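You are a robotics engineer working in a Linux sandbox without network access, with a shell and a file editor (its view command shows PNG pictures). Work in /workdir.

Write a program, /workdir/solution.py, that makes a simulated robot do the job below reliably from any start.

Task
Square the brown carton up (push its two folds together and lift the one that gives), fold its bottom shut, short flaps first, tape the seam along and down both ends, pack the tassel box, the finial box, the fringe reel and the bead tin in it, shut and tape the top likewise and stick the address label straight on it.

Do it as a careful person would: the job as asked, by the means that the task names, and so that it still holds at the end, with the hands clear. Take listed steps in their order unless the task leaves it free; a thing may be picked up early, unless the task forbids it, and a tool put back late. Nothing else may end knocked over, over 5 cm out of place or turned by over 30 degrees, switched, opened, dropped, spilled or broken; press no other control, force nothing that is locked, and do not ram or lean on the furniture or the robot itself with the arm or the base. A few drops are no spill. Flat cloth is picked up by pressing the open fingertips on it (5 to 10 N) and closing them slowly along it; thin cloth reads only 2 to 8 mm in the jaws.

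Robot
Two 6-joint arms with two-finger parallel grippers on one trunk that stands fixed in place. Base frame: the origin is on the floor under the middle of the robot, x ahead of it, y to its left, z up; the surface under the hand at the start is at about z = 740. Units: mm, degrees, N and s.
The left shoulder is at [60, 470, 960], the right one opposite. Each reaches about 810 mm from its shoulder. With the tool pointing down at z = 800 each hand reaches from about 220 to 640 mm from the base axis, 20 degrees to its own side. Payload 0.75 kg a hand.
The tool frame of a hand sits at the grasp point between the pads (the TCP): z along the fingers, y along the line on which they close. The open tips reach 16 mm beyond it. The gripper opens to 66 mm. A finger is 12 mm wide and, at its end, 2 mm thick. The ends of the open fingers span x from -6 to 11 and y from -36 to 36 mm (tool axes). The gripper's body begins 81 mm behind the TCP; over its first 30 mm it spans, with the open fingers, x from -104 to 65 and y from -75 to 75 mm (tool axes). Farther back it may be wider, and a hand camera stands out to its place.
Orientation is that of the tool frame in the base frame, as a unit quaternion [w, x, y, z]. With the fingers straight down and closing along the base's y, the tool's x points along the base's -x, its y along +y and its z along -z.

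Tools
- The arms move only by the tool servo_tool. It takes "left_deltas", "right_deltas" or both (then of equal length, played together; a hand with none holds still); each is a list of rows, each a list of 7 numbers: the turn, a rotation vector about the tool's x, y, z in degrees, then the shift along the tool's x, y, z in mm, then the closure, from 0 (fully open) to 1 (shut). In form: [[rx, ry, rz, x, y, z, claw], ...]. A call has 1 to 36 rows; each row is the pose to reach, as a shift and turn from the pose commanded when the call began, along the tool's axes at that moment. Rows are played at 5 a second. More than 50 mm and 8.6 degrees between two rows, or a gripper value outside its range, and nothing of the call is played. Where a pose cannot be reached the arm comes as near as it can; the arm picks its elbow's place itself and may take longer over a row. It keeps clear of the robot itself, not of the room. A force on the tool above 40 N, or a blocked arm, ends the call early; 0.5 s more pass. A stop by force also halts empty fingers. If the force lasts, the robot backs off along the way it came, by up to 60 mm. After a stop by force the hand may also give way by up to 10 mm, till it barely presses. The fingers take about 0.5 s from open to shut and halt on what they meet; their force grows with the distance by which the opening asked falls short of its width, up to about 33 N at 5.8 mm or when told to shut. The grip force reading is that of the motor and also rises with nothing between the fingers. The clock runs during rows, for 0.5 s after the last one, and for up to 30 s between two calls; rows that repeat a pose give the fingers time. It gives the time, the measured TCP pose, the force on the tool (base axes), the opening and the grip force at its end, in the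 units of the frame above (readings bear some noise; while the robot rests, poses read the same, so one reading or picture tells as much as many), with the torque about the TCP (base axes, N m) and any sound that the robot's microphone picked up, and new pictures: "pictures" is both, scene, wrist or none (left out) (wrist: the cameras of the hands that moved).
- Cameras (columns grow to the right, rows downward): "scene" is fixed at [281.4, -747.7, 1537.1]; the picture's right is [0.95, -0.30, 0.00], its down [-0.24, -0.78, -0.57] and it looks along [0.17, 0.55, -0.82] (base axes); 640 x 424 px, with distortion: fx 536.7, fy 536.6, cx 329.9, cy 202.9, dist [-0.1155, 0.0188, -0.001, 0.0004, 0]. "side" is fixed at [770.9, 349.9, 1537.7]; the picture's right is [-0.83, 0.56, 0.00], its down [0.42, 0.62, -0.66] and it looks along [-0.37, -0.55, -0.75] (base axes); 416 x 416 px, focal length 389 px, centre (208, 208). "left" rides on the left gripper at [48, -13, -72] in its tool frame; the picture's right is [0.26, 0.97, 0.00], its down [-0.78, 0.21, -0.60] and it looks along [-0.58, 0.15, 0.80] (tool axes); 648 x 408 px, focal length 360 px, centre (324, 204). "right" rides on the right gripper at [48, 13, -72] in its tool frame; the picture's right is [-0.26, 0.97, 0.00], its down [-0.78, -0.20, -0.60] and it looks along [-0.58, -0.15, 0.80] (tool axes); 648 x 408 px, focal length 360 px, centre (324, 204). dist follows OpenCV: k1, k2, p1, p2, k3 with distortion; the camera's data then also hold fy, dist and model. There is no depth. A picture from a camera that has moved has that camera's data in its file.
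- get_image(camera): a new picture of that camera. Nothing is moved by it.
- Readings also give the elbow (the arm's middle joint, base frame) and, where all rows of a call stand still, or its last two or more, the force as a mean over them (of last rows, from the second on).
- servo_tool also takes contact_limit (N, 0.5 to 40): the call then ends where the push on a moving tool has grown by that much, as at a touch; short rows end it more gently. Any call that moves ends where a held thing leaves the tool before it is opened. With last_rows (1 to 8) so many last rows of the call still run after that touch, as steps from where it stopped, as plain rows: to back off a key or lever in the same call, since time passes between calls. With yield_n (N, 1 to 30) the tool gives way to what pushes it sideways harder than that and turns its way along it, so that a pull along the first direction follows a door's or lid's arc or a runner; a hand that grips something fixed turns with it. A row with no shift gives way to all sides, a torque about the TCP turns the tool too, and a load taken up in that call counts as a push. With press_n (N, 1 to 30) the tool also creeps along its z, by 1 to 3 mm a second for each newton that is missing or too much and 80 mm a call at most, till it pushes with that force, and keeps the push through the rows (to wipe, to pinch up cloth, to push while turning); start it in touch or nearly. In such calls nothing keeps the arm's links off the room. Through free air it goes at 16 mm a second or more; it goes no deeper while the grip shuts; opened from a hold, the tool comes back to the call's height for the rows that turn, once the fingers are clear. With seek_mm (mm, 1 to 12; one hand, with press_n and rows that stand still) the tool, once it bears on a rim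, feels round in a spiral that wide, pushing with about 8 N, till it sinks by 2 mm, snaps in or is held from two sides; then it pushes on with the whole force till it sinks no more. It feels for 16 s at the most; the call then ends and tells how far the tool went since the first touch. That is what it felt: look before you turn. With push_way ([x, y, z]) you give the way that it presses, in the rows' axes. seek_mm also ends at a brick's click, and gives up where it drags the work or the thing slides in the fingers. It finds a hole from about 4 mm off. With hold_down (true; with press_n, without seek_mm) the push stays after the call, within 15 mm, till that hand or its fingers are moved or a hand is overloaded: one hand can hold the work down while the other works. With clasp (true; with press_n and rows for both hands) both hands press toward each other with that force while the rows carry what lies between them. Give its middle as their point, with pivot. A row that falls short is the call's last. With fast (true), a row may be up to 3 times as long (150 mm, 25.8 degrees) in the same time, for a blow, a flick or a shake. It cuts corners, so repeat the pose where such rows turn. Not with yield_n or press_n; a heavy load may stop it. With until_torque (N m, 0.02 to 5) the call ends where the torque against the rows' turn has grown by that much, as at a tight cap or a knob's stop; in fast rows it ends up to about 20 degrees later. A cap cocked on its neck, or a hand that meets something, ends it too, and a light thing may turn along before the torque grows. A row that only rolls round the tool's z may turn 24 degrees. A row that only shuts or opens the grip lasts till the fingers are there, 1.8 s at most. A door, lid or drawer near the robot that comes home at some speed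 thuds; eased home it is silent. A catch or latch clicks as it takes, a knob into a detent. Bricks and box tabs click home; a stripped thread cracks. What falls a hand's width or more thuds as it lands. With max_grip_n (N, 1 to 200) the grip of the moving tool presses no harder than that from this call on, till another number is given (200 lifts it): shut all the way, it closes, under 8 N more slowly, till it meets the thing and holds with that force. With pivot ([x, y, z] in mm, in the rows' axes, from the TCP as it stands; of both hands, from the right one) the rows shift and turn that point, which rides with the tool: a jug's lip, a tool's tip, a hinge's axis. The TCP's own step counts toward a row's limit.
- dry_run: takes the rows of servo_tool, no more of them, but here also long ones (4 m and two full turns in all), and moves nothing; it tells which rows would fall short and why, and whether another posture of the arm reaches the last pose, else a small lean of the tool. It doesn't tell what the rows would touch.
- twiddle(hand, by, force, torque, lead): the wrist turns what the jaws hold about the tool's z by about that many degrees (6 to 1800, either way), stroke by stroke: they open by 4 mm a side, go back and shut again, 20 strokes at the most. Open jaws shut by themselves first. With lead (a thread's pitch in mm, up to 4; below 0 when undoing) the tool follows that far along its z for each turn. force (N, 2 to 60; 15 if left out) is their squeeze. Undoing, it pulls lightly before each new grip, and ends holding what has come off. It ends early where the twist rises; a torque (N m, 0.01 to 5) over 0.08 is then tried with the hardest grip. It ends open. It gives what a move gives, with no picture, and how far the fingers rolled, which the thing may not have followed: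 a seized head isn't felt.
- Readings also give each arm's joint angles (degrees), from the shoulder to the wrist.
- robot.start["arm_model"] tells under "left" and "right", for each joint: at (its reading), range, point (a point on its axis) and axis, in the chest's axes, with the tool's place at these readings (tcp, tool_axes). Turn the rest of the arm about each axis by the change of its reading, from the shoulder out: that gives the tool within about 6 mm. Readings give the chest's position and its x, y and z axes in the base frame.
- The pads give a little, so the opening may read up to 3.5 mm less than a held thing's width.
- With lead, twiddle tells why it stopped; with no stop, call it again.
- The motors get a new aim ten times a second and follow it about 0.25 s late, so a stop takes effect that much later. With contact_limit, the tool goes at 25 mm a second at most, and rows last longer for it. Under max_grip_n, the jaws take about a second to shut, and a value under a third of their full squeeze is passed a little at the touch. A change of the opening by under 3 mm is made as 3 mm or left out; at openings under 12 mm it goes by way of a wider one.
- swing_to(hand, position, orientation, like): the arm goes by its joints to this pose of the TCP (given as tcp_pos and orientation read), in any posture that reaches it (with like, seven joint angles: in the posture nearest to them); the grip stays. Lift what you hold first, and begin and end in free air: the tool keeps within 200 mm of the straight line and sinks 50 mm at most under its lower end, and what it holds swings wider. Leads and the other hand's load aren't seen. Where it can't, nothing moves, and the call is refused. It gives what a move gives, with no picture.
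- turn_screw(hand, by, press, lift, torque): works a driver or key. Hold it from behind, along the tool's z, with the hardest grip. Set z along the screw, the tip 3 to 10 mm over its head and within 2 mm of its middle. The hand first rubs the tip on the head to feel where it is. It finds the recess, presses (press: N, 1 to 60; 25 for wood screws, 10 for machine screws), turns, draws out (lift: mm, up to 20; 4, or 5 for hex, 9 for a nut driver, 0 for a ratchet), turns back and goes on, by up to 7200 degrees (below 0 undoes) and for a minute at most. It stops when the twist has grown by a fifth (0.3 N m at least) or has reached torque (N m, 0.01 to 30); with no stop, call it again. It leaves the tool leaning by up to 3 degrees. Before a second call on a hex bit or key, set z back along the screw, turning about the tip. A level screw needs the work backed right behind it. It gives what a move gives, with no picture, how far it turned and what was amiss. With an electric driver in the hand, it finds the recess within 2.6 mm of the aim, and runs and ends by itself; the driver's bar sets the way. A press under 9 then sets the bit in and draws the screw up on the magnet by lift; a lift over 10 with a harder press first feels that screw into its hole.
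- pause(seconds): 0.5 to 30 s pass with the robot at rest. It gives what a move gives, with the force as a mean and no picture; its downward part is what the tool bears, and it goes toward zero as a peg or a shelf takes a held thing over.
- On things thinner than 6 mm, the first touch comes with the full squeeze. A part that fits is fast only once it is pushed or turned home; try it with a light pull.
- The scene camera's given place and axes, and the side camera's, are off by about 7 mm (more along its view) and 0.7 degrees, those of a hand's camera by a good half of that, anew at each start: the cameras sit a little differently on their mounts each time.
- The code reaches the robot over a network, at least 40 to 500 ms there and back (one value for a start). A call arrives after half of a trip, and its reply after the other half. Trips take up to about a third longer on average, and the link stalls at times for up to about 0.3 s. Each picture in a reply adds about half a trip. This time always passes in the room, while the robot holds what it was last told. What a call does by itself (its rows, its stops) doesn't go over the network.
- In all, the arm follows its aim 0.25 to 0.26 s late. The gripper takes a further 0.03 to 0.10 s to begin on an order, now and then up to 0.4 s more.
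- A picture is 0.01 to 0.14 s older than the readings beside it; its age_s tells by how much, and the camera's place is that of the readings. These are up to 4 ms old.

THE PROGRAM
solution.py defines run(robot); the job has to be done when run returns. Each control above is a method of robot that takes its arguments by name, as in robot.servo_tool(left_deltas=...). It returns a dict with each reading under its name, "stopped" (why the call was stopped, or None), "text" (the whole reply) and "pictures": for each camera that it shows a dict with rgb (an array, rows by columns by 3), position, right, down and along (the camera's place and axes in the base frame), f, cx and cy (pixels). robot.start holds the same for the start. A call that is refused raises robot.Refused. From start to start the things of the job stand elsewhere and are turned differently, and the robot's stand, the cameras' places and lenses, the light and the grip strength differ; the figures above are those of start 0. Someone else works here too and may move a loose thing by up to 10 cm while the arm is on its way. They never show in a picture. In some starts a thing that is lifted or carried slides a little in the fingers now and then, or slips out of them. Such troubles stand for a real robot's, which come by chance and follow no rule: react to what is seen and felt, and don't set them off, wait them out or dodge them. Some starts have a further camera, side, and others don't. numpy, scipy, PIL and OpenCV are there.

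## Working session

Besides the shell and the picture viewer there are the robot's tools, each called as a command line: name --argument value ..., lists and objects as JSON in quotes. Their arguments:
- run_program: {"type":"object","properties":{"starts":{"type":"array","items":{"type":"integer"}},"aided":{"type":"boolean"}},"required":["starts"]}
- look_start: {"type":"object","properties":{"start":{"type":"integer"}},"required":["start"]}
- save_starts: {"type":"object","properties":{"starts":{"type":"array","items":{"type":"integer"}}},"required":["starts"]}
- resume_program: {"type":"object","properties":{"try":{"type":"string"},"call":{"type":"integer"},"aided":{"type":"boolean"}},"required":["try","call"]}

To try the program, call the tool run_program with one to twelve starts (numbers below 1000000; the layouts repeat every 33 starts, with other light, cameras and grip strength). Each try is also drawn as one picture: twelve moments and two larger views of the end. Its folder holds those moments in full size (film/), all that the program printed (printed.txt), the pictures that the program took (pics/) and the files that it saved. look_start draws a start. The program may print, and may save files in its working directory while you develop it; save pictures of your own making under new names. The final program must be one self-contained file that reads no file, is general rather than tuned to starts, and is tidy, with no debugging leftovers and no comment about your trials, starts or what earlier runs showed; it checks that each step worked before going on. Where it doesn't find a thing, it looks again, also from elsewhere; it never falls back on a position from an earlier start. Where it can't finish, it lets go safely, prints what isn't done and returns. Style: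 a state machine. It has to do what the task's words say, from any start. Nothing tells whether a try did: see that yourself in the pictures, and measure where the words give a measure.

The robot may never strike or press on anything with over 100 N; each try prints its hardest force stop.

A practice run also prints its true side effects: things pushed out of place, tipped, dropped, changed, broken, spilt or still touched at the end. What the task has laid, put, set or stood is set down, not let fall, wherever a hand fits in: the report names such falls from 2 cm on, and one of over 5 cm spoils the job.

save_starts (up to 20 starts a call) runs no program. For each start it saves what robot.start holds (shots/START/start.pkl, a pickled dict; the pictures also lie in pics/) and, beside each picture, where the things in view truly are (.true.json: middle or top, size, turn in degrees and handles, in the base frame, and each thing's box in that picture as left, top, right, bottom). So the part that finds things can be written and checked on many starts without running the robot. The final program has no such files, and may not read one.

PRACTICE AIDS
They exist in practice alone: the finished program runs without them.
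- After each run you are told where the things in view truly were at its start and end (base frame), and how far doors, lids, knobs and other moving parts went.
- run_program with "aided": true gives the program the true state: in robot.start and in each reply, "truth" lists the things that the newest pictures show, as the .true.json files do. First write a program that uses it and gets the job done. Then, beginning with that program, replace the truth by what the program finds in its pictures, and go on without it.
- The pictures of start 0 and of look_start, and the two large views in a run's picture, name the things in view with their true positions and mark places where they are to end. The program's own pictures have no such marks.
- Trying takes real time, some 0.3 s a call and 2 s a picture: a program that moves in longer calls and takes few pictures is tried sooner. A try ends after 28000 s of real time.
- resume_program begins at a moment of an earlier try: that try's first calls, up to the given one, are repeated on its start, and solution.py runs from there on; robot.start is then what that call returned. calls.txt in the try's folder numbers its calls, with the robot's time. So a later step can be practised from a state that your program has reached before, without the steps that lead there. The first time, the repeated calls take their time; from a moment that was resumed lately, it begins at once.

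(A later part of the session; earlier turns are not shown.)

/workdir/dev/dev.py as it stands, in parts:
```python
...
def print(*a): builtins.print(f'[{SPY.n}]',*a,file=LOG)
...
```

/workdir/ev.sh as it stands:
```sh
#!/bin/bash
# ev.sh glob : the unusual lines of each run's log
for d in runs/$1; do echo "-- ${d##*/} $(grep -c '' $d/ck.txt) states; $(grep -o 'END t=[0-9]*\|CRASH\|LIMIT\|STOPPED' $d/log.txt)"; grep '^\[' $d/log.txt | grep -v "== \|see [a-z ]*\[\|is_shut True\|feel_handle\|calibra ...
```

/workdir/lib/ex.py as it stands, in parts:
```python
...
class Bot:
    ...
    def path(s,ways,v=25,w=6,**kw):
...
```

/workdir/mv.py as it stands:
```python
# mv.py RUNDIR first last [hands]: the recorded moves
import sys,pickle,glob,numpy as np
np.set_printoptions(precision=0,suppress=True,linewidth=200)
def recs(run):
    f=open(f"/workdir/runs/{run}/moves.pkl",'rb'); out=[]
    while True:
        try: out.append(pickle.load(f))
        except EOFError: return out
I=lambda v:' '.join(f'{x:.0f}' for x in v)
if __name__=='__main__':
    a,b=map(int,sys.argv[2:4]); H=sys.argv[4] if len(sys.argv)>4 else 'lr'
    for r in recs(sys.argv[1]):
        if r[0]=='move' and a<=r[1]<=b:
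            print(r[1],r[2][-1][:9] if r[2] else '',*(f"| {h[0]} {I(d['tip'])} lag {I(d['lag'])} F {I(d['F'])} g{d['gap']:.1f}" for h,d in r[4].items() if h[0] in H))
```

```bash
cd /workdir; cat /tmp/t41a.txt; ./ev.sh '104_*' | grep -v "see carton NOT FOUND" | cut -c1-200; cat runs/104_start266/ck.txt | tr '\n' ';'
```

```text
098_start205 50 fringe reel spot [ 98.1 100.7 101.2] [524.  272.5  -0. ] -> [524.  272.5  -0. ] exp [522.5 272.5 -30. ]
098_start205 60 fringe reel spot [ 98.1 100.7 101.2] [524. 273.  -0.] -> [524. 273.  -0.] exp [524.  272.5 -30. ]
098_start209 61 fringe reel spot [ 97.8 103.2  99.2] [571.4 251.8   0. ] -> [571.4 251.8   0. ] exp [570.  252.5 -30. ]
098_start209 61 bead tin spot [ 97.8 103.2  99.2] [462.4 132.5  -0. ] -> [462.4 132.5  -0. ] exp [462.5 130.  -45. ]
098_start209 73 fringe reel spot [ 97.8 103.1  99.4] [571.1 252.5   0. ] -> [571.1 252.5   0. ] exp [571.4 251.8 -30. ]
098_start209 73 bead tin spot [ 97.8 103.1  99.4] [462.5 132.6  -0. ] -> [462.5 132.6  -0. ] exp [462.4 132.5 -45. ]
098_start211 61 fringe reel spot [ 99.5 101.4  99.3] [539.9 188.1  -0. ] -> [539.9 188.1  -0. ] exp [535.  187.5 -30. ]
098_start211 61 bead tin spot [ 99.5 101.4  99.3] [467. 124.  -0.] -> [467. 124.  -0.] exp [467.5 122.5 -45. ]
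098_start211 71 fringe reel spot [ 98.6 101.4 100.2] [539.8 188.5   0. ] -> [539.8 188.5   0. ] exp [539.9 188.1 -30. ]
098_start211 71 bead tin spot [ 98.6 101.4 100.2] [467.  123.9  -0. ] -> [467.  123.9  -0. ] exp [467. 124. -45.]
098_start211 81 fringe reel spot [ 98.4 101.3 100.2] [539.6 188.2  -0. ] -> [539.6 188.2  -0. ] exp [539.8 188.5 -30. ]
098_start211 81 bead tin spot [ 98.4 101.3 100.2] [467.  123.6  -0. ] -> [467.  123.6  -0. ] exp [467.  123.9 -45. ]
098_start211 315 fringe reel exp [ 98.8 101.4 100.2] None -> None exp [539.6 188.2 -30. ]
098_start212 72 fringe reel spot [100.  100.4  99.7] [550.4 206.   -0. ] -> [550.4 206.   -0. ] exp [547.5 205.  -30. ]
098_start212 72 bead tin spot [100.  100.4  99.7] [354.6 184.   -0. ] -> [354.6 184.   -0. ] exp [355. 185. -45.]
098_start212 82 fringe reel spot [100.  100.4  99.9] [551.1 205.5   0. ] -> [551.1 205.5   0. ] exp [550.4 206.  -30. ]
098_start212 82 bead tin spot [100.  100.4  99.9] [354.9 183.6  -0. ] -> [354.9 183.6  -0. ] exp [354.6 184.  -45. ]
098_start213 63 fringe reel spot [100.8 100.8  98.3] [519.  164.5  -0. ] -> [519.  164.5  -0. ] exp [517.5 162.5 -30. ]
098_start213 75 fringe reel spot [100.7 100.9  98.4] [518.4 164.8  -0. ] -> [518.4 164.8  -0. ] exp [519.  164.5 -30. ]
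098_start213 85 fringe reel spot [100.6 100.8  98.5] [519.8 165.1   0. ] -> [519.8 165.1   0. ] exp [518.4 164.8 -30. ]
098_start214 61 fringe reel spot [ 93.3  99.1 107. ] [509.8 234.2  -0. ] -> [509.8 234.2  -0. ] exp [505.  232.5 -30. ]
098_start214 73 fringe reel spot [ 93.5  99.1 107.4] [509.4 234.5   0. ] -> [509.4 234.5   0. ] exp [509.8 234.2 -30. ]
098_start215 41 finial box exp [107.1  99.5  92.9] None -> [471.4 178.4  99. ] exp [470.5 177.7  99.6]
098_start215 41 finial box spot [107.1  99.5  92.9] None -> [471.5 178.5  99.1] exp [470.5 177.7  99.6]
098_start215 43 finial box exp [106.9  99.5  93.6] None -> None exp [470.5 177.7  99.6]
098_start215 43 finial box spot [106.9  99.5  93.6] None -> None exp [470.5 177.7  99.6]
098_start215 45 finial box exp [107.   99.5  93.6] None -> None exp [470.5 177.7  99.6]
098_start215 45 finial box spot [107.   99.5  93.6] None -> None exp [470.5 177.7  99.6]
098_start215 47 fringe reel spot [106.9  99.5  93.6] None -> [482.4  78.9  -0. ] exp [482.1  77.7  -0. ]
098_start216 50 fringe reel spot [ 96.5 100.  103.5] [531.1 267.6  -0. ] -> [531.1 267.6  -0. ] exp [530.  267.5 -30. ]
098_start216 60 fringe reel spot [ 96.5 100.  103.5] [531.  267.7  -0. ] -> [531.  267.7  -0. ] exp [531.1 267.6 -30. ]
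098_start216 70 fringe reel spot [ 96.5 100.  103.5] [531.  267.8  -0. ] -> [531.  267.8  -0. ] exp [531.  267.7 -30. ]
098_start216 80 fringe reel spot [ 96.5 100.  103.5] [530.6 268.    0. ] -> [530.6 268.    0. ] exp [530.9 267.9 -30. ]
098_start217 54 fringe reel spot [105.7 102.   92.3] [358.5 206.1   0. ] -> [358.4 206.2   0. ] exp [360. 205. -45.]
098_start218 52 fringe reel spot [100.6  99.6  99.8] [574.3 327.7  -0. ] -> [574.3 327.7  -0. ] exp [572.5 325.  -15. ]
098_start218 64 fringe reel spot [100.1  99.5 100.1] [572.9 327.6   0. ] -> [572.9 327.6   0. ] exp [574.3 327.7 -15. ]
098_start219 50 fringe reel spot [ 94.4 101.9 104. ] [477.6 126.9  -0. ] -> [477.6 126.9  -0. ] exp [477.5 127.5 -75. ]
098_start219 60 fringe reel spot [ 94.  101.9 104.1] [477.5 127.   -0. ] -> [477.5 127.   -0. ] exp [477.6 127.  -75. ]
102_start232 60 fringe reel spot [100.3 100.1  97.7] [558.3 341.2  -0. ] -> [558.3 341.2  -0. ] exp [555. 340. -15.]
102_start232 70 fringe reel spot [100.3 100.1  98.1] [558.4 341.   -0. ] -> [558.4 341.   -0. ] exp [558.3 341.2 -15. ]
102_start232 80 fringe reel spot [100.3 100.1  98.1] [558.9 340.9  -0. ] -> [558.9 340.9  -0. ] exp [558.4 341.  -15. ]
102_start233 61 bead tin spot [ 96.6 100.6 102.7] [338.1 191.2  -0. ] -> [338.1 191.2  -0. ] exp [337.5 190.  -45. ]
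102_start233 71 bead tin spot [ 96.7 100.6 102.7] [338. 191.  -0.] -> [338. 191.  -0.] exp [338.1 191.2 -45. ]
102_start233 81 bead tin spot [ 96.7 100.5 102.7] [338.1 191.   -0. ] -> [338.1 191.   -0. ] exp [338. 191. -45.]
102_start233 216 finial box exp [ 96.7 100.5 102.7] None -> None exp [432.  197.2 -45.4]
102_start234 72 fringe reel spot [ 95.2 101.1 103.8] [298.5 239.9  -0. ] -> [298.5 239.9  -0. ] exp [300.  242.5 -45. ]
102_start234 72 bead tin spot [ 95.2 101.1 103.8] [487.8 242.3  -0. ] -> [487.8 242.3  -0. ] exp [485. 240. -30.]
102_start235 76 bead tin spot [101.1 102.4  96.5] [425.8 189.8  -0. ] -> [425.8 189.8  -0. ] exp [427.5 190.  -30. ]
102_start235 84 bead tin spot [101.2 102.4  96.5] [425.8 189.6  -0. ] -> [425.8 189.6  -0. ] exp [425.8 189.8 -30. ]
102_start235 96 bead tin spot [101.1 102.3  96.6] [425.8 190.   -0. ] -> [425.8 190.   -0. ] exp [425.8 189.6 -30. ]
102_start236 61 fringe reel spot [102.9 100.4  96.4] [468.8 136.6  -0. ] -> [468.8 136.6  -0. ] exp [470.  137.5 -15. ]
102_start236 71 fringe reel spot [102.6 100.2  97.1] [469.1 136.5   0. ] -> [469.1 136.5   0. ] exp [468.8 136.6 -15. ]
102_start236 90 fringe reel spot [102.4 100.2  97.6] [507.9 300.1   0. ] -> [507.9 300.1   0. ] exp [507.5 300.  -15. ]
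102_start236 100 fringe reel spot [102.  100.2  97.9] [507.6 299.9   0. ] -> [507.6 299.9   0. ] exp [507.9 300.1 -15. ]
102_start237 61 fringe reel spot [ 95.7 100.8 103.2] [557.5 276.   -0. ] -> [557.5 276.   -0. ] exp [557.5 275.  -15. ]
102_start238 50 fringe reel spot [103.5 100.5  96.3] [528.3 271.3  -0. ] -> [528.3 271.3  -0. ] exp [525.  272.5 -30. ]
102_start238 60 fringe reel spot [102.2 100.4  97.5] [527.9 271.9  -0. ] -> [527.8 271.9  -0. ] exp [528.4 271.3 -30. ]
102_start239 61 fringe reel spot [101.2 103.1  95.7] [400.  282.3   0. ] -> [400.  282.3   0. ] exp [400. 280. -30.]
102_start240 61 fringe reel spot [ 99.8 100.3 100.1] [341.2 198.6   0. ] -> [341.2 198.6   0. ] exp [340. 200. -45.]
102_start240 97 fringe reel spot [100.  100.3  99.8] [342.1 198.8  -0. ] -> [342.1 198.8  -0. ] exp [341.2 198.6 -45. ]
102_start240 97 bead tin spot [100.  100.3  99.8] [484.5 114.6  -0. ] -> [484.5 114.6  -0. ] exp [482.5 110.  -45. ]
102_start240 109 fringe reel spot [100.1 100.3  99.7] [342.  198.8   0. ] -> [342.  198.8   0. ] exp [342.1 198.8 -45. ]
102_start240 109 bead tin spot [100.1 100.3  99.7] [484.6 114.8  -0. ] -> [484.6 114.8  -0. ] exp [484.5 114.6 -45. ]
102_start241 63 fringe reel spot [100.9 101.5  98.1] [471.3 114.4  -0. ] -> [471.3 114.4  -0. ] exp [467.5 115.  -15. ]
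102_start241 75 fringe reel spot [100.7 101.4  98.3] [470.5 114.4  -0. ] -> [470.5 114.4  -0. ] exp [471.3 114.4 -15. ]
102_start241 98 fringe reel spot [100.2 101.4  98.6] [561.7 274.    0. ] -> [561.7 274.    0. ] exp [560.  272.5 -15. ]
102_start242 61 fringe reel spot [ 98.4 101.1 100.3] [567.4 245.3   0. ] -> [567.4 245.3   0. ] exp [567.5 247.5 -30. ]
102_start242 61 bead tin spot [ 98.4 101.1 100.3] [462.1 131.4  -0. ] -> [462.1 131.4  -0. ] exp [462.5 130.  -45. ]
102_start242 69 fringe reel spot [ 98.3 101.1 100.3] [567. 246.  -0.] -> [567. 246.  -0.] exp [567.4 245.3 -30. ]
102_start242 69 bead tin spot [ 98.3 101.1 100.3] [462.2 131.6  -0. ] -> [462.2 131.6  -0. ] exp [462.1 131.4 -45. ]
('bead tin', 0, 'all') 89
('bead tin', 0, 'new none') 0
('bead tin', 0, 'old none') 0
('bead tin', 1, 'all') 57
('bead tin', 1, 'new none') 0
('bead tin', 1, 'old none') 0
('finial box', 0, 'all') 105
('finial box', 0, 'new none') 3
('finial box', 0, 'old none') 4
('finial box', 1, 'all') 61
('finial box', 1, 'new none') 2
('finial box', 1, 'old none') 3
('fringe reel', 0, 'all') 106
('fringe reel', 0, 'new none') 1
('fringe reel', 0, 'old none') 1
('fringe reel', 1, 'all') 58
('fringe reel', 1, 'new none') 0
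('fringe reel', 1, 'old none') 1
('label', 0, 'all') 28
('label', 0, 'new none') 0
('label', 0, 'old none') 0
('tape gun', 0, 'all') 53
('tape gun', 0, 'new none') 0
('tape gun', 0, 'old none') 0
('tassel box', 0, 'all') 113
('tassel box', 0, 'new none') 0
('tassel box', 0, 'old none') 0
('tassel box', 1, 'all') 57
('tassel box', 1, 'new none') 0
('tassel box', 1, 'old none') 0
-- 104_start252 34 states; END t=880
[41] make_room: the fringe reel is not between the fingers
-- 104_start256 39 states; END t=892
[32]    ! ['put'] ['stopped in row 4 (left hand): the held thing left the tool; the commanded pose is now the measured one']
[32] make_room: the left hand has lost what it held
-- 104_start257 32 states; END t=975
-- 104_start258 38 states; END t=1035
[294] tape: the right hand has lost what it held
[331]     is_shut False
-- 104_start259 36 states; END t=984
[306]     tape_seam False
-- 104_start260 37 states; END t=921
-- 104_start261 41 states; END t=1036
[144]    ! ['take_gun'] ['stopped in row 7 (right hand): the held thing left the tool; the commanded pose is now the measured one']
[144] tape: the right hand has lost what it held
[184]     is_shut False
-- 104_start262 31 states; END t=800
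-- 104_start263 36 states; END t=902
-- 104_start264 34 states; END t=865
-- 104_start265 37 states; END t=888
-- 104_start266 40 states; END t=950
[315]    ! ['tape_seam'] ['stopped in row 25 (right hand): the held thing left the tool; the commanded pose is now the measured one']
[315] tape: the right hand has lost what it held
[323]    see tape gun NOT FOUND off None  cpu0.6 
[325]    see tape gun NOT FOUND off None  cpu0.6 
[327]    see tape gun NOT FOUND off None  cpu0.7 
[329]    see tape gun NOT FOUND off None  cpu0.7 
[331]    see tape gun NOT FOUND off None  cpu0.7 
[333]    see tape gun NOT FOUND off None  cpu0.7 
[335]    see tape gun NOT FOUND off None  cpu0.7 
[337]    see tape gun NOT FOUND off None  cpu0.7 
[339]    see tape gun NOT FOUND off None  cpu0.7 
[339] put_gun_back: the tape gun is nowhere to be seen
[346]    see tape gun NOT FOUND off None  cpu0.7 
0 0.0 survey;23 31.5 make_room;35 68.3 make_room;46 91.5 make_room;57 110.8 make_room;61 116.9 draw_near;64 124.5 draw_near;64 124.5 make_room;71 134.2 draw_near;74 143.0 draw_near;74 143.0 make_room;81 152.2 draw_near;81 152.2 square_up;87 173.3 square_up;97 195.5 square_up;100 198.8 stand_up;103 215.2 stand_up;106 223.1 fold_short;113 247.8 fold_long;130 292.4 tape;167 377.3 put_gun_back;174 396.4 check_tape;179 406.3 turn_over;192 447.8 turn_over;195 453.4 pack;211 497.3 pack;225 524.3 pack;239 550.5 pack;253 575.2 pack;253 575.2 fold_short;263 598.4 fold_long;282 651.0 tape;320 730.1 tape;320 730.1 put_gun_back;343 767.7 put_gun_back;366 802.0 put_gun_back;389 836.1 put_gun_back;412 870.4 put_gun_back;435 904.6 put_gun_back;458 938.7 put_gun_back;
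```

View /workdir/runs/104_start266/film.png

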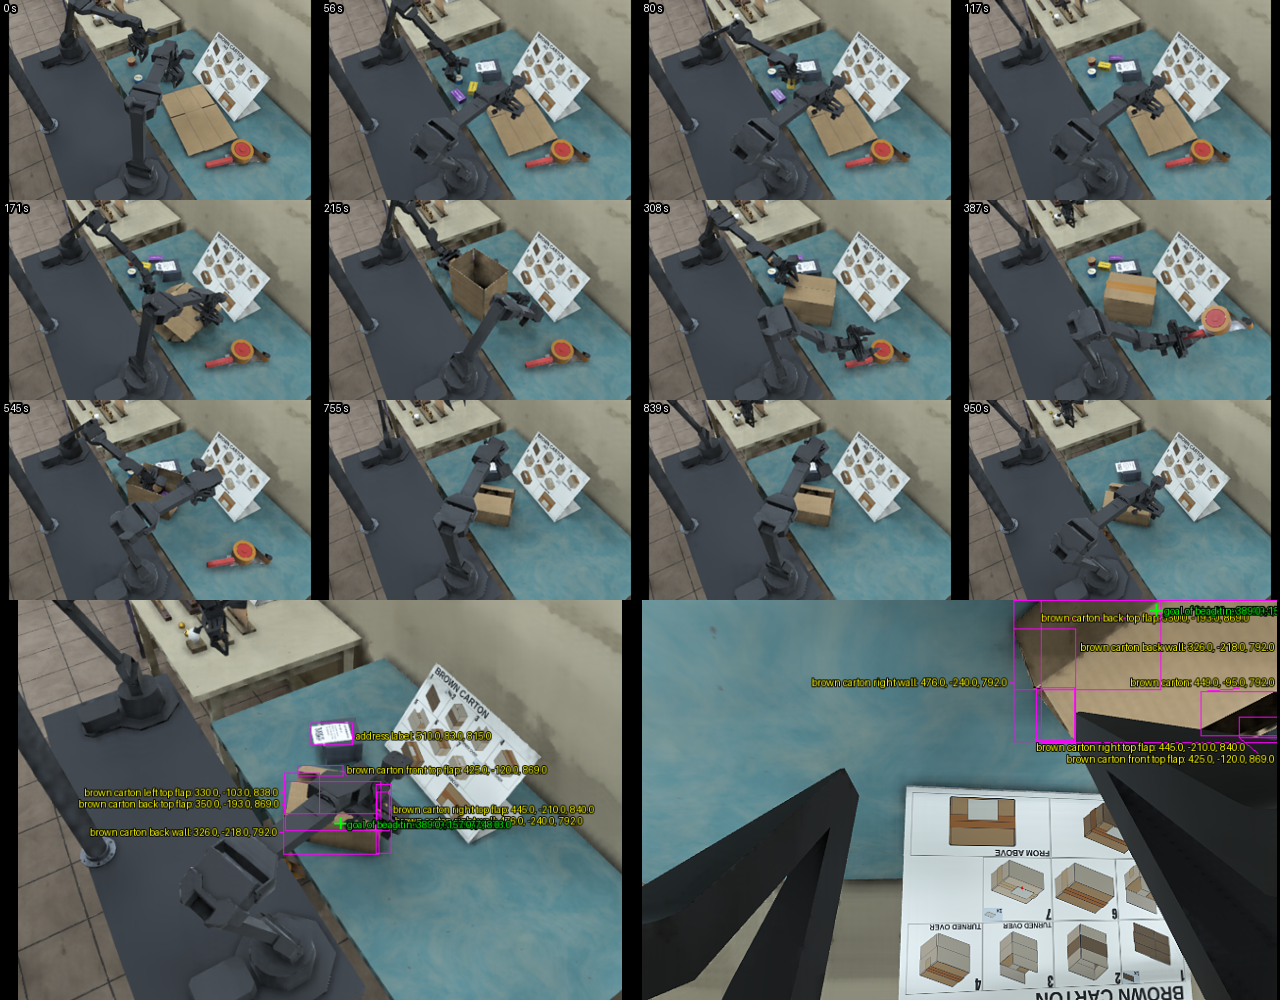

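```bash
cd /workdir && cat src/50_tape.py
```

```text
# ---------------------------------------------------------------- the tape gun
# The gun's frame, as it lies on its side: x to the nose, z up.

ROLLER = vec(141.5, -50.5, 0)
ROLLER_RADIUS = 12.0
GUN_WEIGHT = 4.5
GUN_HEIGHT = 29.0  # of its frame over the table
WALL_PRESS, TOP_PRESS = {-1: 6.0, 1: 7.0}, 9.5  # N on the right end, the left end and the flaps
GUN_BALLS = np.array([(35, 10, 0, 56), (100, -25, 0, 36), (140, -50, 0, 26), (-90, -17, 0, 18), (-138, -17, 0, 18)])
HANDLE_HOLD, HANDLE_LEAN = (-39, -17, -17.5), 48.0  # so the hand's body bears on the handle if the nose droops
HANDLE_WIDTH, HANDLE_TOP = 22.0, 20.5  # the second is z of fingertips that rest on it
GUN_GRIP = tip_at(HANDLE_HOLD, aim(0, HANDLE_LEAN, 180))  # the hand's pose in the gun's frame
RIDING = 9.0  # mm by which the roller lags upward if an edge holds it up
STUCK = 22.0  # mm by which it lags behind if it does not roll
WALL_RUN, LEG = LENGTH / 2 + CARD + ROLLER_RADIUS, -50.0  # x of the roller on an end wall, and z at the strip's ends


def gun_joints(arm, gun):
    """The joint angles for taking the gun, with the wrist bent the way that taping needs."""
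    for twist in sorted(range(-12, 13, 2), key=abs):
        tracks = arm.postures([gun.shifted(GUN_HEIGHT * UP) @ tip_at(HANDLE_HOLD, aim(twist, HANDLE_LEAN, 180))])
        q = max((track[0] for track in tracks), key=lambda q: q[4])
        if q[4] > 15 and arm.room(q) > 2:
            return q
    raise Trouble("the tape gun is out of reach")


def hover_over_gun(robot, gun):
    arm = robot.right
    q = gun_joints(arm, gun)
    robot.reach({"right": Way(arm.hover(q, 200), OPENING)})
    robot.go(arm, arm.hover(q, 130), arm.hover(q, 75), speed=120)
    return arm


def feel_handle(robot, gun):
    """Lowers the right fingertips onto the gun's handle; gives by how much it lies higher than it seems to."""
    arm = robot.right
    resting = arm.true_pose(gun_joints(arm, gun)).shifted((HANDLE_TOP - HANDLE_HOLD[2]) * UP)
    robot.go(arm, Way(resting.shifted(25 * UP), 14), speed=50)
    bearing = []
    for height in range(12, -16, -3):
        robot.move({"right": Way(resting.shifted(height * UP))}, {"rows": 1}, speed=30)
        bearing.append(arm.lag[2] + arm.force[2] / 3)
        if bearing[-1] > bearing[0] + 3.5:
            higher = arm.pose.p[2] - resting.p[2]
            robot.go(arm, resting.shifted(25 * UP), speed=50)
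            robot.set_gap(arm, OPENING)
            return higher
    raise Trouble("the tape gun's handle is not to be felt")


def lower_to(robot, arm, pose):
    """Sinks to a pose in two steps, and makes up in the second for what the first fell short."""
    robot.move({arm.name: Way(pose.shifted(8 * UP))}, {"rows": 1}, speed=50)
    robot.move({arm.name: Way(pose.shifted(-np.clip(arm.lag[2], -3, 3) * UP))}, {"rows": 1}, speed=30)


def take_gun(robot, gun):
    """Takes the gun from under the right hand."""
    arm = robot.right
    q = gun_joints(arm, gun)
    lower_to(robot, arm, arm.true_pose(q))
    robot.move({"right": Way(gap=20), "rows": 6}, {"right": Way(gap=0)}, {"rows": 4})
    if abs(arm.gap - HANDLE_WIDTH) > 5:
        let_go(robot, arm, OPENING)
        raise Trouble("the tape gun is not in the fingers")
    in_hand = GUN_GRIP.inverse()
    arm.held, arm.load, arm.point = HANDLE_WIDTH, (GUN_WEIGHT, in_hand((10, 0, 0))), in_hand(ROLLER)
    arm.carried = np.column_stack([in_hand(GUN_BALLS[:, :3]), GUN_BALLS[:, 3]])
    robot.go(arm, *(arm.hover(q, height) for height in (25, 60, 120, 250)), speed=120)


def roller_way(seam, grip, x, z, tilt, normal=0.0, press=0.0, pull=0.0, skew=0.0):
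    """The roller's axis at x, z from the middle of the shut face, the handle `tilt` over the way it goes."""
    c, s = cos_sin(tilt)
    axes = rot_z(skew) @ np.array([[-c, -s, 0], [0, 0, 1], [-s, c, 0]])
    gun = Pose(vec(x, 0, z + CARD / 2) - axes @ ROLLER, axes)
    c, s = cos_sin(normal)
    return Way(seam @ gun @ grip, push=seam.R @ (press * vec(c, 0, -s) + pull * vec(s, 0, c)))


def wall_tilts(arm, seam):
    """The gun's tilts at the upper edges of both end walls, as square to them as the arm reaches, or else None."""
    def reached(x, z, tilts):
        for tilt in tilts:
            if max(arm.room(track[0]) for track in arm.postures([roller_way(seam, GUN_GRIP, x, z, tilt).pose])) > 9:
                return tilt
        return None

    return reached(-WALL_RUN, 8, range(144, 131, -3)), reached(WALL_RUN + 10, -4, range(18, 31, 3))


def steady_way(seam, height, push=0.0, brace=0.0):
    """The left fingertips on the far long flap, out of the gun's way."""
    return Way(seam @ tip_at((75, -62, height + 7), aim(125, 48)), gap=20, push=seam.R @ vec(brace, 0, -push))


def tape_seam(robot, seam, rack, droop):
    """One strip: up the right end, along the seam and down the left end, where lifting the gun cuts it.

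    Tells whether the tape was heard to unwind on each face, and not to tear between them. The roller has to lie flat,
    so it allows for the angle by which the end walls are racked and for that by which the gun may droop.
    The gun twists in the fingers unless it pushes lengthwise, so it is turned in the air at each edge.
    """
    def roller(x, z, tilt, *push):
        return roller_way(seam, grip, x, z, tilt, *push, skew=rack * (abs(tilt - 84) > 30))

    def on_wall(side, z, tilt):
        return roller(side * (WALL_RUN - yielded[side]), z, tilt, 90 + 90 * side, WALL_PRESS[side])

    def follow(side):
        """The grip and the carton give way, which would take the push off the roller."""
        yielded[side] = np.clip(yielded[side] - side * right.lag @ along - 2, -3, 10)

    def check_rolling():
        if -right.lag @ along > STUCK:
            raise Trouble("the tape gun does not roll along the seam")

    def gets_round_edge(z):
        """The roller meets the left end at z; if that is too high, it rides up on the wall's upper edge."""
        yielded[1] = 0
        robot.go(right, roller(146, z, last))
        robot.move({"right": roller(wall, z, last), "rows": 2},
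                   {"right": on_wall(1, z, last), "left": steady_way(seam, 0, 22, 2), "rows": 5}, {"rows": 1}, speed=30)
        follow(1)
        robot.move({"right": on_wall(1, z, last), "rows": 2}, {"right": on_wall(1, z - 8, last + 1)}, speed=30)
        return right.lag[2] < RIDING

    left, right, along, yielded = robot.left, robot.right, seam.R[:, 0], {-1: 0, 1: 0}
    grip = Pose(HANDLE_HOLD, rot_y(-droop)) @ Pose(-vec(*HANDLE_HOLD)) @ GUN_GRIP
    wall, top, (first, last) = WALL_RUN, ROLLER_RADIUS, wall_tilts(right, seam)
    low, end = min(first - 4, 132), max(last + 2, 28)
    robot.travel(right=[roller(-155, 70, 100), roller(-wall, LEG, low), roller(0, top, 80), roller(wall, LEG, end)])
    robot.go(right, roller(-162, 0, low - 10), roller(-150, LEG, low))
    holding, _ = left.pose((0, 0, TIP)), robot.sounds()
    robot.move({"right": roller(-wall, LEG, low)}, {"right": on_wall(-1, LEG, low), "rows": 4}, speed=30)
    follow(-1)
    robot.move({"right": on_wall(-1, LEG, low), "rows": 3},
               {"right": on_wall(-1, -34, low + (first - low) / 3)}, speed=30)
    begun = robot.sounds()[-1:] == ["rip"]
    robot.go(right, on_wall(-1, 0, first), speed=30)
    robot.go(right, roller(-126, 14, first, 0, 2.5), roller(-116, 26, first - 6), speed=30)
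    seam = seam.shifted(along * 0.6 * np.clip((left.pose((0, 0, TIP)) - holding) @ along, -12, 12))
    robot.go(right, roller(-112, 27, 84), roller(-111, 23, 84))
    robot.move({"right": roller(-111, top, 84, 90, TOP_PRESS), "rows": 5}, {"rows": 2},
               {"right": roller(-10, top, 80, 90, TOP_PRESS, 0.5)}, speed=40)
    check_rolling()
    longer = (seam.inverse() @ right.pose @ grip.inverse())(ROLLER)[2] - top - CARD / 2
    grip = grip.shifted(vec(-np.clip(longer, -6, 6), 0, 0))
    robot.go(left, hold_way(seam, 30, ASTRIDE), steady_way(seam, 30), steady_way(seam, 0), speed=100)
    robot.move({"left": steady_way(seam, 0, 22), "rows": 3}, {"right": roller(110, top, 78, 90, TOP_PRESS, 0.5)},
               {"right": roller(128, 9, 78, 90, 7, 0.5)}, {"right": roller(146, 6, 78)}, speed=40)
    check_rolling()
    under_edge = np.clip(longer, -6, 0) - 5
    if not gets_round_edge(under_edge):
        robot.go(right, roller(146, 6, last), speed=40)
        gets_round_edge(under_edge - 8)
    across = robot.sounds()
    follow(1)
    robot.go(right, on_wall(1, -34, end - (end - last) / 3), speed=30)
    down = robot.sounds()
    follow(1)
    robot.move({"right": on_wall(1, LEG, end)}, {"rows": 2}, speed=30)
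    further, arrived = robot.sounds(), right.lag[2] < RIDING
    robot.move({"right": roller(148, LEG + 5, end + 4), "left": steady_way(seam, 0, 10), "rows": 3},
               {"right": roller(164, -20, 45)}, {"right": roller(162, 45, 55)}, {"right": roller(90, 110, 70)},
               {"right": roller(-20, 140, 85), "left": steady_way(seam, 80)}, speed=120)
    return begun and arrived and across.count("rip") > 4 and "rip" in down + further and "snap" not in across + down


def return_gun(robot, gun):
    arm = robot.right
    q = gun_joints(arm, gun)
    robot.reach({"right": Way(arm.hover(q, 250))})
    robot.go(arm, *(arm.hover(q, height) for height in (120, 60, 25)), speed=120)
    lower_to(robot, arm, arm.true_pose(q))
    let_go(robot, arm, OPENING)
    robot.go(arm, *(arm.hover(q, height) for height in (25, 60, 120, 200)), speed=120)


def tape_share(shots, seam):
    """Of the spots along the seam and down its ends that face a camera, the share that are as red as tape."""
    def redness(shot, point, offsets):
        red, green, _ = np.median(shot.colours(shot.project(seam(vec(*point) + np.outer(offsets, (0, 1, 0))))), axis=0)
        return np.log((red + 0.01) / (green + 0.01))

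    def shows(shot, point):
        strip = min(redness(shot, point, side * np.arange(3, 10)) for side in (-1, 1))
        return strip > redness(shot, point, np.r_[-58:-42, 42:58]) + 0.035

    spots = [((x, 0, CARD), UP) for x in range(-110, 111, 10)]
    spots += [((side * (LENGTH / 2 + CARD), 0, -down), vec(side, 0, 0)) for side in (-1, 1) for down in (15, 25, 35)]
    votes = [[shows(shot, point) for shot in shots if unit(seam.inverse()(shot.camera().p) - point) @ normal > 0.28]
             for point, normal in spots]
    return sum(map(any, votes)) / max(sum(map(bool, votes)), 1)
```

```bash
cd /workdir && python3 mv.py 104_start266 296 321 r | cut -c1-220; grep -n "^\[31[0-9]\]\|^\[32[0-3]\]" runs/104_start266/log.txt | cut -c1-200; echo; python3 mv.py 104_start266 148 166 r | cut -c1-220; ls runs/104_start266/film; cat runs/104_start266/printed.txt | tail -5 | cut -c1-300
```

```text
296 feel_hand | r 468 -579 792 lag 1 -0 -0 F -4 2 5 g13.6
297 feel_hand | r 468 -579 790 lag 1 -0 0 F -4 1 5 g13.6
298 feel_hand | r 468 -579 787 lag 1 -0 0 F -4 2 5 g13.6
299 feel_hand | r 470 -579 787 lag 3 -1 4 F -6 2 8 g13.6
300 feel_hand | r 468 -580 814 lag 1 -1 -0 F 6 -1 -8 g13.6
301 feel_hand | r 467 -579 814 lag 0 0 -1 F 5 -0 -5 g65.8
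302 take_gun | r 466 -579 756 lag -1 -0 -1 F -4 2 6 g65.8
303 take_gun | r 467 -580 749 lag 0 -1 -0 F -5 0 6 g65.8
304 take_gun | r 468 -579 749 lag 1 -0 -1 F -1 2 5 g22.0
305 take_gun | r 466 -580 997 lag -1 -2 -3 F 10 -1 -8 g21.7
306 tape_seam | r 558 -299 1086 lag -3 -1 -1 F -13 -1 -10 g21.7
307 tape_seam | r 614 -355 907 lag 1 -1 -0 F -13 2 -2 g21.7
308 tape_seam | r 600 -339 902 lag -6 6 -2 F 18 -5 -7 g21.7
309 tape_seam | r 600 -335 912 lag -7 9 2 F -13 1 -3 g22.4
310 tape_seam | r 609 -346 924 lag -6 6 2 F -16 1 -3 g22.4
311 tape_seam | r 597 -339 961 lag -1 -0 -4 F 19 -3 -6 g21.7
312 tape_seam | r 493 -233 1046 lag -1 1 -5 F 12 3 -3 g21.7
313 tape_seam | r 411 -157 1037 lag -0 -3 -4 F 8 5 2 g21.7
314 tape_seam | r 410 -157 1037 lag -1 -3 -3 F 7 5 2 g21.7
315 tape_seam | r 297 -45 1034 lag 0 0 0 F 0 2 1 g0.0
316  | r 297 -45 1034 lag 0 0 0 F 0 2 1 g0.0
317  | r 297 -45 1034 lag 0 -0 0 F 0 1 1 g0.0
319  | r 296 -46 1032 lag -1 -2 -2 F -1 -4 0 g0.0
321  | r 296 -47 1033 lag 0 -0 0 F 0 -2 -1 g0.0
100:[315]    ! ['tape_seam'] ['stopped in row 25 (right hand): the held thing left the tool; the commanded pose is now the measured one']
101:[315] tape: the right hand has lost what it held
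102:[316]    ! [] ['heard: thud, thud']
103:[320] == tape top t=730
104:[320] == put_gun_back top t=730
105:[323]    see tape gun NOT FOUND off None  cpu0.6 

148 take_gun | r 462 -573 756 lag 1 -1 -0 F -3 2 6 g65.8
149 take_gun | r 462 -573 749 lag 0 -1 -0 F -4 1 6 g65.8
150 take_gun | r 464 -573 750 lag 2 -2 0 F -3 1 4 g22.0
151 take_gun | r 463 -575 998 lag -1 -5 -0 F 9 -2 -9 g21.7
152 tape_seam | r 558 -309 1168 lag -1 -0 -2 F -15 -1 -14 g21.7
153 tape_seam | r 615 -359 991 lag -2 -3 -0 F -1 0 -1 g21.7
154 tape_seam | r 608 -346 985 lag -0 1 -4 F 10 -4 -8 g22.0
155 tape_seam | r 613 -347 997 lag -1 5 1 F -17 0 -7 g22.0
156 tape_seam | r 622 -356 1009 lag -1 3 1 F -20 2 -7 g22.0
157 tape_seam | r 603 -340 1045 lag 2 0 -4 F 24 -4 -2 g22.0
158 tape_seam | r 494 -241 1131 lag 0 1 -4 F 13 4 1 g21.7
159 tape_seam | r 413 -164 1128 lag 3 -2 4 F 6 3 8 g21.7
160 tape_seam | r 413 -164 1128 lag 3 -1 4 F 5 2 7 g21.7
161 tape_seam | r 296 -45 1120 lag -1 1 -2 F -2 -11 -9 g21.7
162 tape_seam | r 176 61 1011 lag -1 1 -2 F 3 -17 -5 g21.7
163 tape_seam | r 185 54 1007 lag 0 -1 -3 F -5 9 -8 g21.7
164 tape_seam | r 187 53 1005 lag 2 -3 2 F -7 22 -6 g22.0
165 tape_seam | r 195 45 1000 lag 2 -3 2 F -7 21 -6 g22.0
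166 tape_seam | r 201 39 993 lag 3 -4 2 F -6 20 -6 g22.0
00_0s.png
01_56s.png
02_80s.png
03_117s.png
04_171s.png
05_215s.png
06_308s.png
07_387s.png
08_545s.png
09_755s.png
10_839s.png
11_950s.png
```

```bash
cd /workdir && grep -H "right hand has lost\|the held thing left the tool" runs/0[7-9]*/log.txt runs/10*/log.txt 2>/dev/null | grep -v "left hand" | cut -c1-170; grep -H "right hand has lost" runs/*/printed.txt | cut -c1-120 | tail -30; cat mv.py
```

```text
runs/070_start21/log.txt:[314]    ! ['take_gun'] ['stopped in row 6 (right hand): the held thing left the tool; the commanded pose is now the measured one']
runs/070_start21/log.txt:[314] tape: the right hand has lost what it held
runs/070_start7/log.txt:[558]    ! ['take_gun'] ['heard: thud', 'stopped in row 11 (right hand): the held thing left the tool; the commanded pose is now the measured one'
runs/070_start7/log.txt:[558] tape: the right hand has lost what it held
runs/071_start7/log.txt:[147]    ! ['take_gun'] ['stopped in row 6 (right hand): the held thing left the tool; the commanded pose is now the measured one']
runs/071_start7/log.txt:[147] tape: the right hand has lost what it held
runs/075_start43/log.txt:[167]    ! ['take_gun'] ['stopped in row 9 (right hand): the held thing left the tool; the commanded pose is now the measured one']
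runs/075_start43/log.txt:[167] tape: the right hand has lost what it held
runs/079_start23/log.txt:[298]    ! ['take_gun'] ['stopped in row 7 (right hand): the held thing left the tool; the commanded pose is now the measured one']
runs/079_start23/log.txt:[298] tape: the right hand has lost what it held
runs/079_start64/log.txt:[206]    ! ['return_gun'] ['heard: thud', 'stopped in row 4 (right hand): the held thing left the tool; the commanded pose is now the measured on
runs/079_start64/log.txt:[206] put_gun_back: the right hand has lost what it held
runs/081_start77/log.txt:[137]    ! ['take_gun'] ['stopped in row 7 (right hand): the held thing left the tool; the commanded pose is now the measured one']
runs/081_start77/log.txt:[137] tape: the right hand has lost what it held
runs/081_start79/log.txt:[301]    ! ['take_gun'] ['stopped in row 6 (right hand): the held thing left the tool; the commanded pose is now the measured one']
runs/081_start79/log.txt:[301] tape: the right hand has lost what it held
runs/082_start90/log.txt:[292]    ! ['take_gun'] ['stopped in row 5 (right hand): the held thing left the tool; the commanded pose is now the measured one']
runs/082_start90/log.txt:[292] tape: the right hand has lost what it held
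runs/084_start104/log.txt:[174]    ! ['take_gun'] ['stopped in row 6 (right hand): the held thing left the tool; the commanded pose is now the measured one']
runs/084_start104/log.txt:[174] tape: the right hand has lost what it held
runs/084_start85/log.txt:[191]    ! ['return_gun'] ['stopped in row 11 (right hand): the held thing left the tool; the commanded pose is now the measured one']
runs/084_start85/log.txt:[191] put_gun_back: the right hand has lost what it held
runs/084_start85/log.txt:[216]    ! ['return_gun'] ['heard: thud', 'stopped in row 4 (right hand): the held thing left the tool; the commanded pose is now the measured on
runs/084_start85/log.txt:[216] put_gun_back: the right hand has lost what it held
runs/087_start129/log.txt:[299]    ! ['take_gun'] ['stopped in row 7 (right hand): the held thing left the tool; the commanded pose is now the measured one']
runs/087_start129/log.txt:[299] tape: the right hand has lost what it held
runs/087_start131/log.txt:[294]    ! ['take_gun'] ['stopped in row 9 (right hand): the held thing left the tool; the commanded pose is now the measured one']
runs/087_start131/log.txt:[294] tape: the right hand has lost what it held
runs/094_start176/log.txt:[307]    ! ['take_gun'] ['stopped in row 7 (right hand): the held thing left the tool; the commanded pose is now the measured one']
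runs/094_start176/log.txt:[307] tape: the right hand has lost what it held
runs/094_start181/log.txt:[147]    ! ['take_gun'] ['stopped in row 7 (right hand): the held thing left the tool; the commanded pose is now the measured one']
runs/094_start181/log.txt:[147] tape: the right hand has lost what it held
runs/094_start183/log.txt:[134]    ! ['take_gun'] ['stopped in row 5 (right hand): the held thing left the tool; the commanded pose is now the measured one']
runs/094_start183/log.txt:[134] tape: the right hand has lost what it held
runs/095_start188/log.txt:[162]    ! ['take_gun'] ['stopped in row 5 (right hand): the held thing left the tool; the commanded pose is now the measured one']
runs/095_start188/log.txt:[162] tape: the right hand has lost what it held
runs/096_start208/log.txt:[315]    ! ['take_gun'] ['stopped in row 6 (right hand): the held thing left the tool; the commanded pose is now the measured one']
runs/096_start208/log.txt:[315] tape: the right hand has lost what it held
runs/102_start241/log.txt:[325]    ! ['take_gun'] ['stopped in row 5 (right hand): the held thing left the tool; the commanded pose is now the measured one']
runs/102_start241/log.txt:[325] tape: the right hand has lost what it held
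runs/104_start258/log.txt:[294]    ! ['take_gun'] ['heard: thud', 'stopped in row 9 (right hand): the held thing left the tool; the commanded pose is now the measured one
runs/104_start258/log.txt:[294] tape: the right hand has lost what it held
runs/104_start261/log.txt:[144]    ! ['take_gun'] ['stopped in row 7 (right hand): the held thing left the tool; the commanded pose is now the measured one']
runs/104_start261/log.txt:[144] tape: the right hand has lost what it held
runs/104_start266/log.txt:[315]    ! ['tape_seam'] ['stopped in row 25 (right hand): the held thing left the tool; the commanded pose is now the measured one']
runs/104_start266/log.txt:[315] tape: the right hand has lost what it held
runs/076_start25/printed.txt:tape: the right hand has lost what it held
runs/086_start119/printed.txt:put_gun_back: the right hand has lost what it held
runs/086_start119/printed.txt:put_gun_back: the right hand has lost what it held
runs/086_start128/printed.txt:tape: the right hand has lost what it held
runs/103_start250/printed.txt:put_gun_back: the right hand has lost what it held
runs/103_start255/printed.txt:tape: the right hand has lost what it held
# mv.py RUNDIR first last [hands]: the recorded moves
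import sys,pickle,glob,numpy as np
np.set_printoptions(precision=0,suppress=True,linewidth=200)
def recs(run):
    f=open(f"/workdir/runs/{run}/moves.pkl",'rb'); out=[]
    while True:
        try: out.append(pickle.load(f))
        except EOFError: return out
I=lambda v:' '.join(f'{x:.0f}' for x in v)
if __name__=='__main__':
    a,b=map(int,sys.argv[2:4]); H=sys.argv[4] if len(sys.argv)>4 else 'lr'
    for r in recs(sys.argv[1]):
        if r[0]=='move' and a<=r[1]<=b:
            print(r[1],r[2][-1][:9] if r[2] else '',*(f"| {h[0]} {I(d['tip'])} lag {I(d['lag'])} F {I(d['F'])} g{d['gap']:.1f}" for h,d in r[4].items() if h[0] in H))
```

```bash
cd /workdir && cat > dev/t42.py <<'E'
import sys,glob,numpy as np
sys.path.insert(0,'/workdir')
from mv import recs,I
rows=[]
for d in sorted(sum((glob.glob(f'/workdir/runs/{p}') for p in sys.argv[1:]),[])):
    run=d.split('/')[-1]
    try: R=[r for r in recs(run) if r[0]=='move']
    except Exception: continue
    i=0
    while i<len(R):
        if R[i][2] and 'tape_seam' in R[i][2] and (i==0 or 'tape_seam' not in (R[i-1][2] or [])):
            j=i
            while j<len(R) and R[j][2] and 'tape_seam' in R[j][2]: j+=1
            S=[r[4]['right'] for r in R[i:j]]
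            k=next((k for k in range(1,len(S)-1) if np.linalg.norm(S[k]['tip']-S[k+1]['tip'])<4 and S[k]['tip'][0]<480),None)
            if k and k+2<len(S):
                top=S[k]['tip'][2]<1085
                rows.append((run,R[i+k][1],top,S[k]['tip'][2],S[k]['lag'][2],S[k]['F'][2],S[k+2]['tip'][2],S[k+2]['lag'][2],S[k+2]['F'][2],S[k]['gap'],S[k+2]['gap']))
            i=j
        else: i+=1
for top in (0,1):
    A=[r for r in rows if r[2]==top]; X=np.array([r[3:] for r in A]); print('top' if top else 'bottom',len(A)); print(np.percentile(X,[0,5,50,95,100],axis=0).round(1))
    for r in sorted(A,key=lambda r:r[4])[:6]: print(r[0],r[1],np.round(r[3:],1))
E
python3 dev/t42.py '09[2-8]_*' '10[024]_*'; sed -n 1,400p src/20_arms.py | grep -n "def move" -A95 | cut -d- -f2- | head -150
```

```text
bottom 116
[[1118.   -6.   -3. 1110.   -5.  -12.   22.   22.]
 [1120.   -4.    1. 1112.   -4.  -11.   22.   22.]
 [1123.   -1.    5. 1115.   -2.  -10.   22.   22.]
 [1130.    6.    8. 1121.   -1.   -8.   22.   22.]
 [1133.    8.   10. 1122.    1.   -5.   22.   22.]]
094_start176 156 [1118.   -6.    4. 1110.   -2.   -9.   22.   22.]
092_start151 140 [1119.   -5.    2. 1111.   -2.  -10.   22.   22.]
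098_start211 239 [1119.   -5.    3. 1110.   -3.  -10.   22.   22.]
093_start164 152 [1119.   -5.    4. 1110.   -3.   -9.   22.   22.]
095_start194 199 [1119.   -5.    3. 1111.   -2.   -9.   22.   22.]
096_start204 138 [1119.   -5.    3. 1112.   -1.   -9.   22.   22.]
top 113
[[1033.   -6.   -3. 1027.   -4.   -8.   22.    0.]
 [1036.   -4.   -1. 1028.   -4.   -8.   22.   22.]
 [1039.   -2.    3. 1031.   -2.   -7.   22.   22.]
 [1044.    3.    6. 1036.   -1.   -5.   22.   22.]
 [1049.   36.    8. 1039.   21.    2.   23.   23.]]
092_start151 292 [1035.   -6.   -1. 1027.   -2.   -7.   22.   22.]
093_start165 339 [1036.   -4.   -3. 1027.   -3.   -7.   22.   22.]
096_start207 335 [1036.   -4.    2. 1028.   -2.   -6.   22.   22.]
094_start176 390 [1036.   -4.    1. 1029.   -1.   -7.   22.   22.]
095_start185 301 [1036.   -4.   -2. 1029.   -2.   -8.   22.   22.]
093_start164 349 [1036.   -4.    0. 1030.   -1.   -5.   22.   22.]
301:    def move(self, *legs, speed=200.0, spin=37.0, **options):
        """Plays legs of the form {hand: Way}; a Way holds a pose or joint angles."""
        arms, rows = self.plan(legs, speed, spin)
        steps = self.commands(arms, rows)
        for first in range(0, len(steps), 36):
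            deltas = {}
            for arm in arms:
                origin = arm.sent.inverse()
                deltas[arm.name + "_deltas"] = lines = []
                for arm.sent, gap in (step[arm.name] for step in steps[first:first + 36]):
                    delta = origin @ arm.sent
                    lines.append([*rotvec_of(delta.R).tolist(), *delta.p.tolist(),
                                  float(np.clip(1 - gap / OPENING, 0, 1))])
            try:
                reply = self.note(self.link.servo_tool(**deltas, **options))
            except self.link.Refused as why:
                self.halted()
                raise Trouble(f"a move is refused: {why}")
            if reply["stopped"]:
                self.halted()
                for arm in arms:
                    arm.gap_goal = OPENING * (1 - deltas[arm.name + "_deltas"][-1][-1])
            for arm in arms:
                arm.astray |= f"{arm.name} hand out of reach" in reply["text"]
                if arm.gap < arm.held - 13:
                    arm.empty()
                    raise Slip(f"the {arm.name} hand has lost what it held")
            if reply["stopped"]:
                raise Snag(reply["stopped"])

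    def clearance(self, arm, q, other_q=None, leave_out=()):
        """The least gap from an arm to the things in the room and to the other arm, if its joints are given."""
        middles, radii = arm.balls(q)
        gaps = [solid.distance(middles) for name, solid in self.things.items() if name not in leave_out]
        if other_q is not None:
            theirs, their_radii = self.other(arm).balls(other_q)
            gaps.append((np.linalg.norm(middles[:, None] - theirs, axis=2) - their_radii).min(1))
        return (np.min(gaps, axis=0) - radii).min()

    def shortfall(self, routes):
        """By how much routes that are played together come too near to anything, except about their ends."""
        tracks = {name: np.vstack([np.linspace(a, b, 8 + 24 * (i == 2))
                                   for i, (a, b) in enumerate(zip(route, route[1:]))])
                  for name, route in routes.items()}
        worst = 0.0
        for name, track in tracks.items():
            arm, other = self.arms[name], HANDS[name == "left"]
            others = tracks.get(other, [self.arms[other].goal] * len(track))
            gaps = vec(*(self.clearance(arm, q, other_q) for q, other_q in zip(track, others)))
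            places = np.array([arm.forward(q).p for q in track])
            needed = [np.interp(np.linalg.norm(places - places[end], axis=1), (130, 230),
                                (min(gaps[end] - 5, MARGIN), MARGIN)) for end in (0, -1)]
            worst = max(worst, (np.minimum(*needed) - gaps).max())
        return worst

    def route(self, arm, end):
        """Joint angles on a way up, across and down that is no higher than need be."""
        routes = []
        for level in (TABLE, 830, *range(900, 1400, 80)):
            rise, fall = (level - arm.true_pose(q)((0, 0, TIP))[2] for q in (arm.goal, end))
            route = [arm.goal, arm.hover(arm.goal, rise / 2), arm.hover(arm.goal, rise),
                     arm.hover(end, fall), arm.hover(end, fall / 2), end]
            routes.append((self.shortfall({arm.name: route}), route))
            if routes[-1][0] == 0:
                break
        return min(routes, key=lambda pair: pair[0])[1]

    def travel(self, **paths):
        """Takes each hand through free air to the start of its path, in a posture that suits the whole path."""
        self.reach({name: Way(self.arms[name].best_track(finely([way.pose for way in path]))[0], path[0].gap)
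                    for name, path in paths.items()})

    def flip_aside(self, arm, bend):
        """Passes the straight wrist far from everything and with no other joint moving."""
        before, after = (vec(15, -10, 125, 0, np.copysign(STRAIGHT + 2, side), 0) for side in (arm.goal[4], bend))
        self.reach({arm.name: Way(before)}, detour=False)
        self.swing(arm, after)

    def reach(self, leg, detour=True):
        """Goes to joint angles; the servo cannot pass a straight wrist, so that bit is swung."""
        routes = {name: self.route(self.arms[name], way.pose) for name, way in leg.items()}
        if len(routes) > 1 and self.shortfall(routes) > 5:
            for name in sorted(routes, key=lambda name: self.shortfall({name: routes[name]})):
                self.reach({name: leg[name]}, detour)
            return
        if self.shortfall(routes) > MARGIN - 5:
            raise Trouble(f"no free way for the {' and '.join(routes)} hand")
        legs = [{name: Way(route[i], leg[name].gap if i > 2 else None) for name, route in routes.items()
                 if i == 5 or (route[i] != route[i - 1]).any()} for i in range(1, 6)]
        before, beyond = {}, {}
        for name, (_, _, start, end, _, _) in routes.items():
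            if start[4] * end[4] < 0 or min(abs(start[4]), abs(end[4])) < STRAIGHT - 1:
                span = end[4] - start[4] or 1e-3
                first, last = np.clip(sorted((bend - start[4]) / span for bend in (-STRAIGHT, STRAIGHT)), 0, 1)
                beyond[name] = start + last * (end - start)
                before[name] = Way(start + first * (end - start), leg[name].gap)
```

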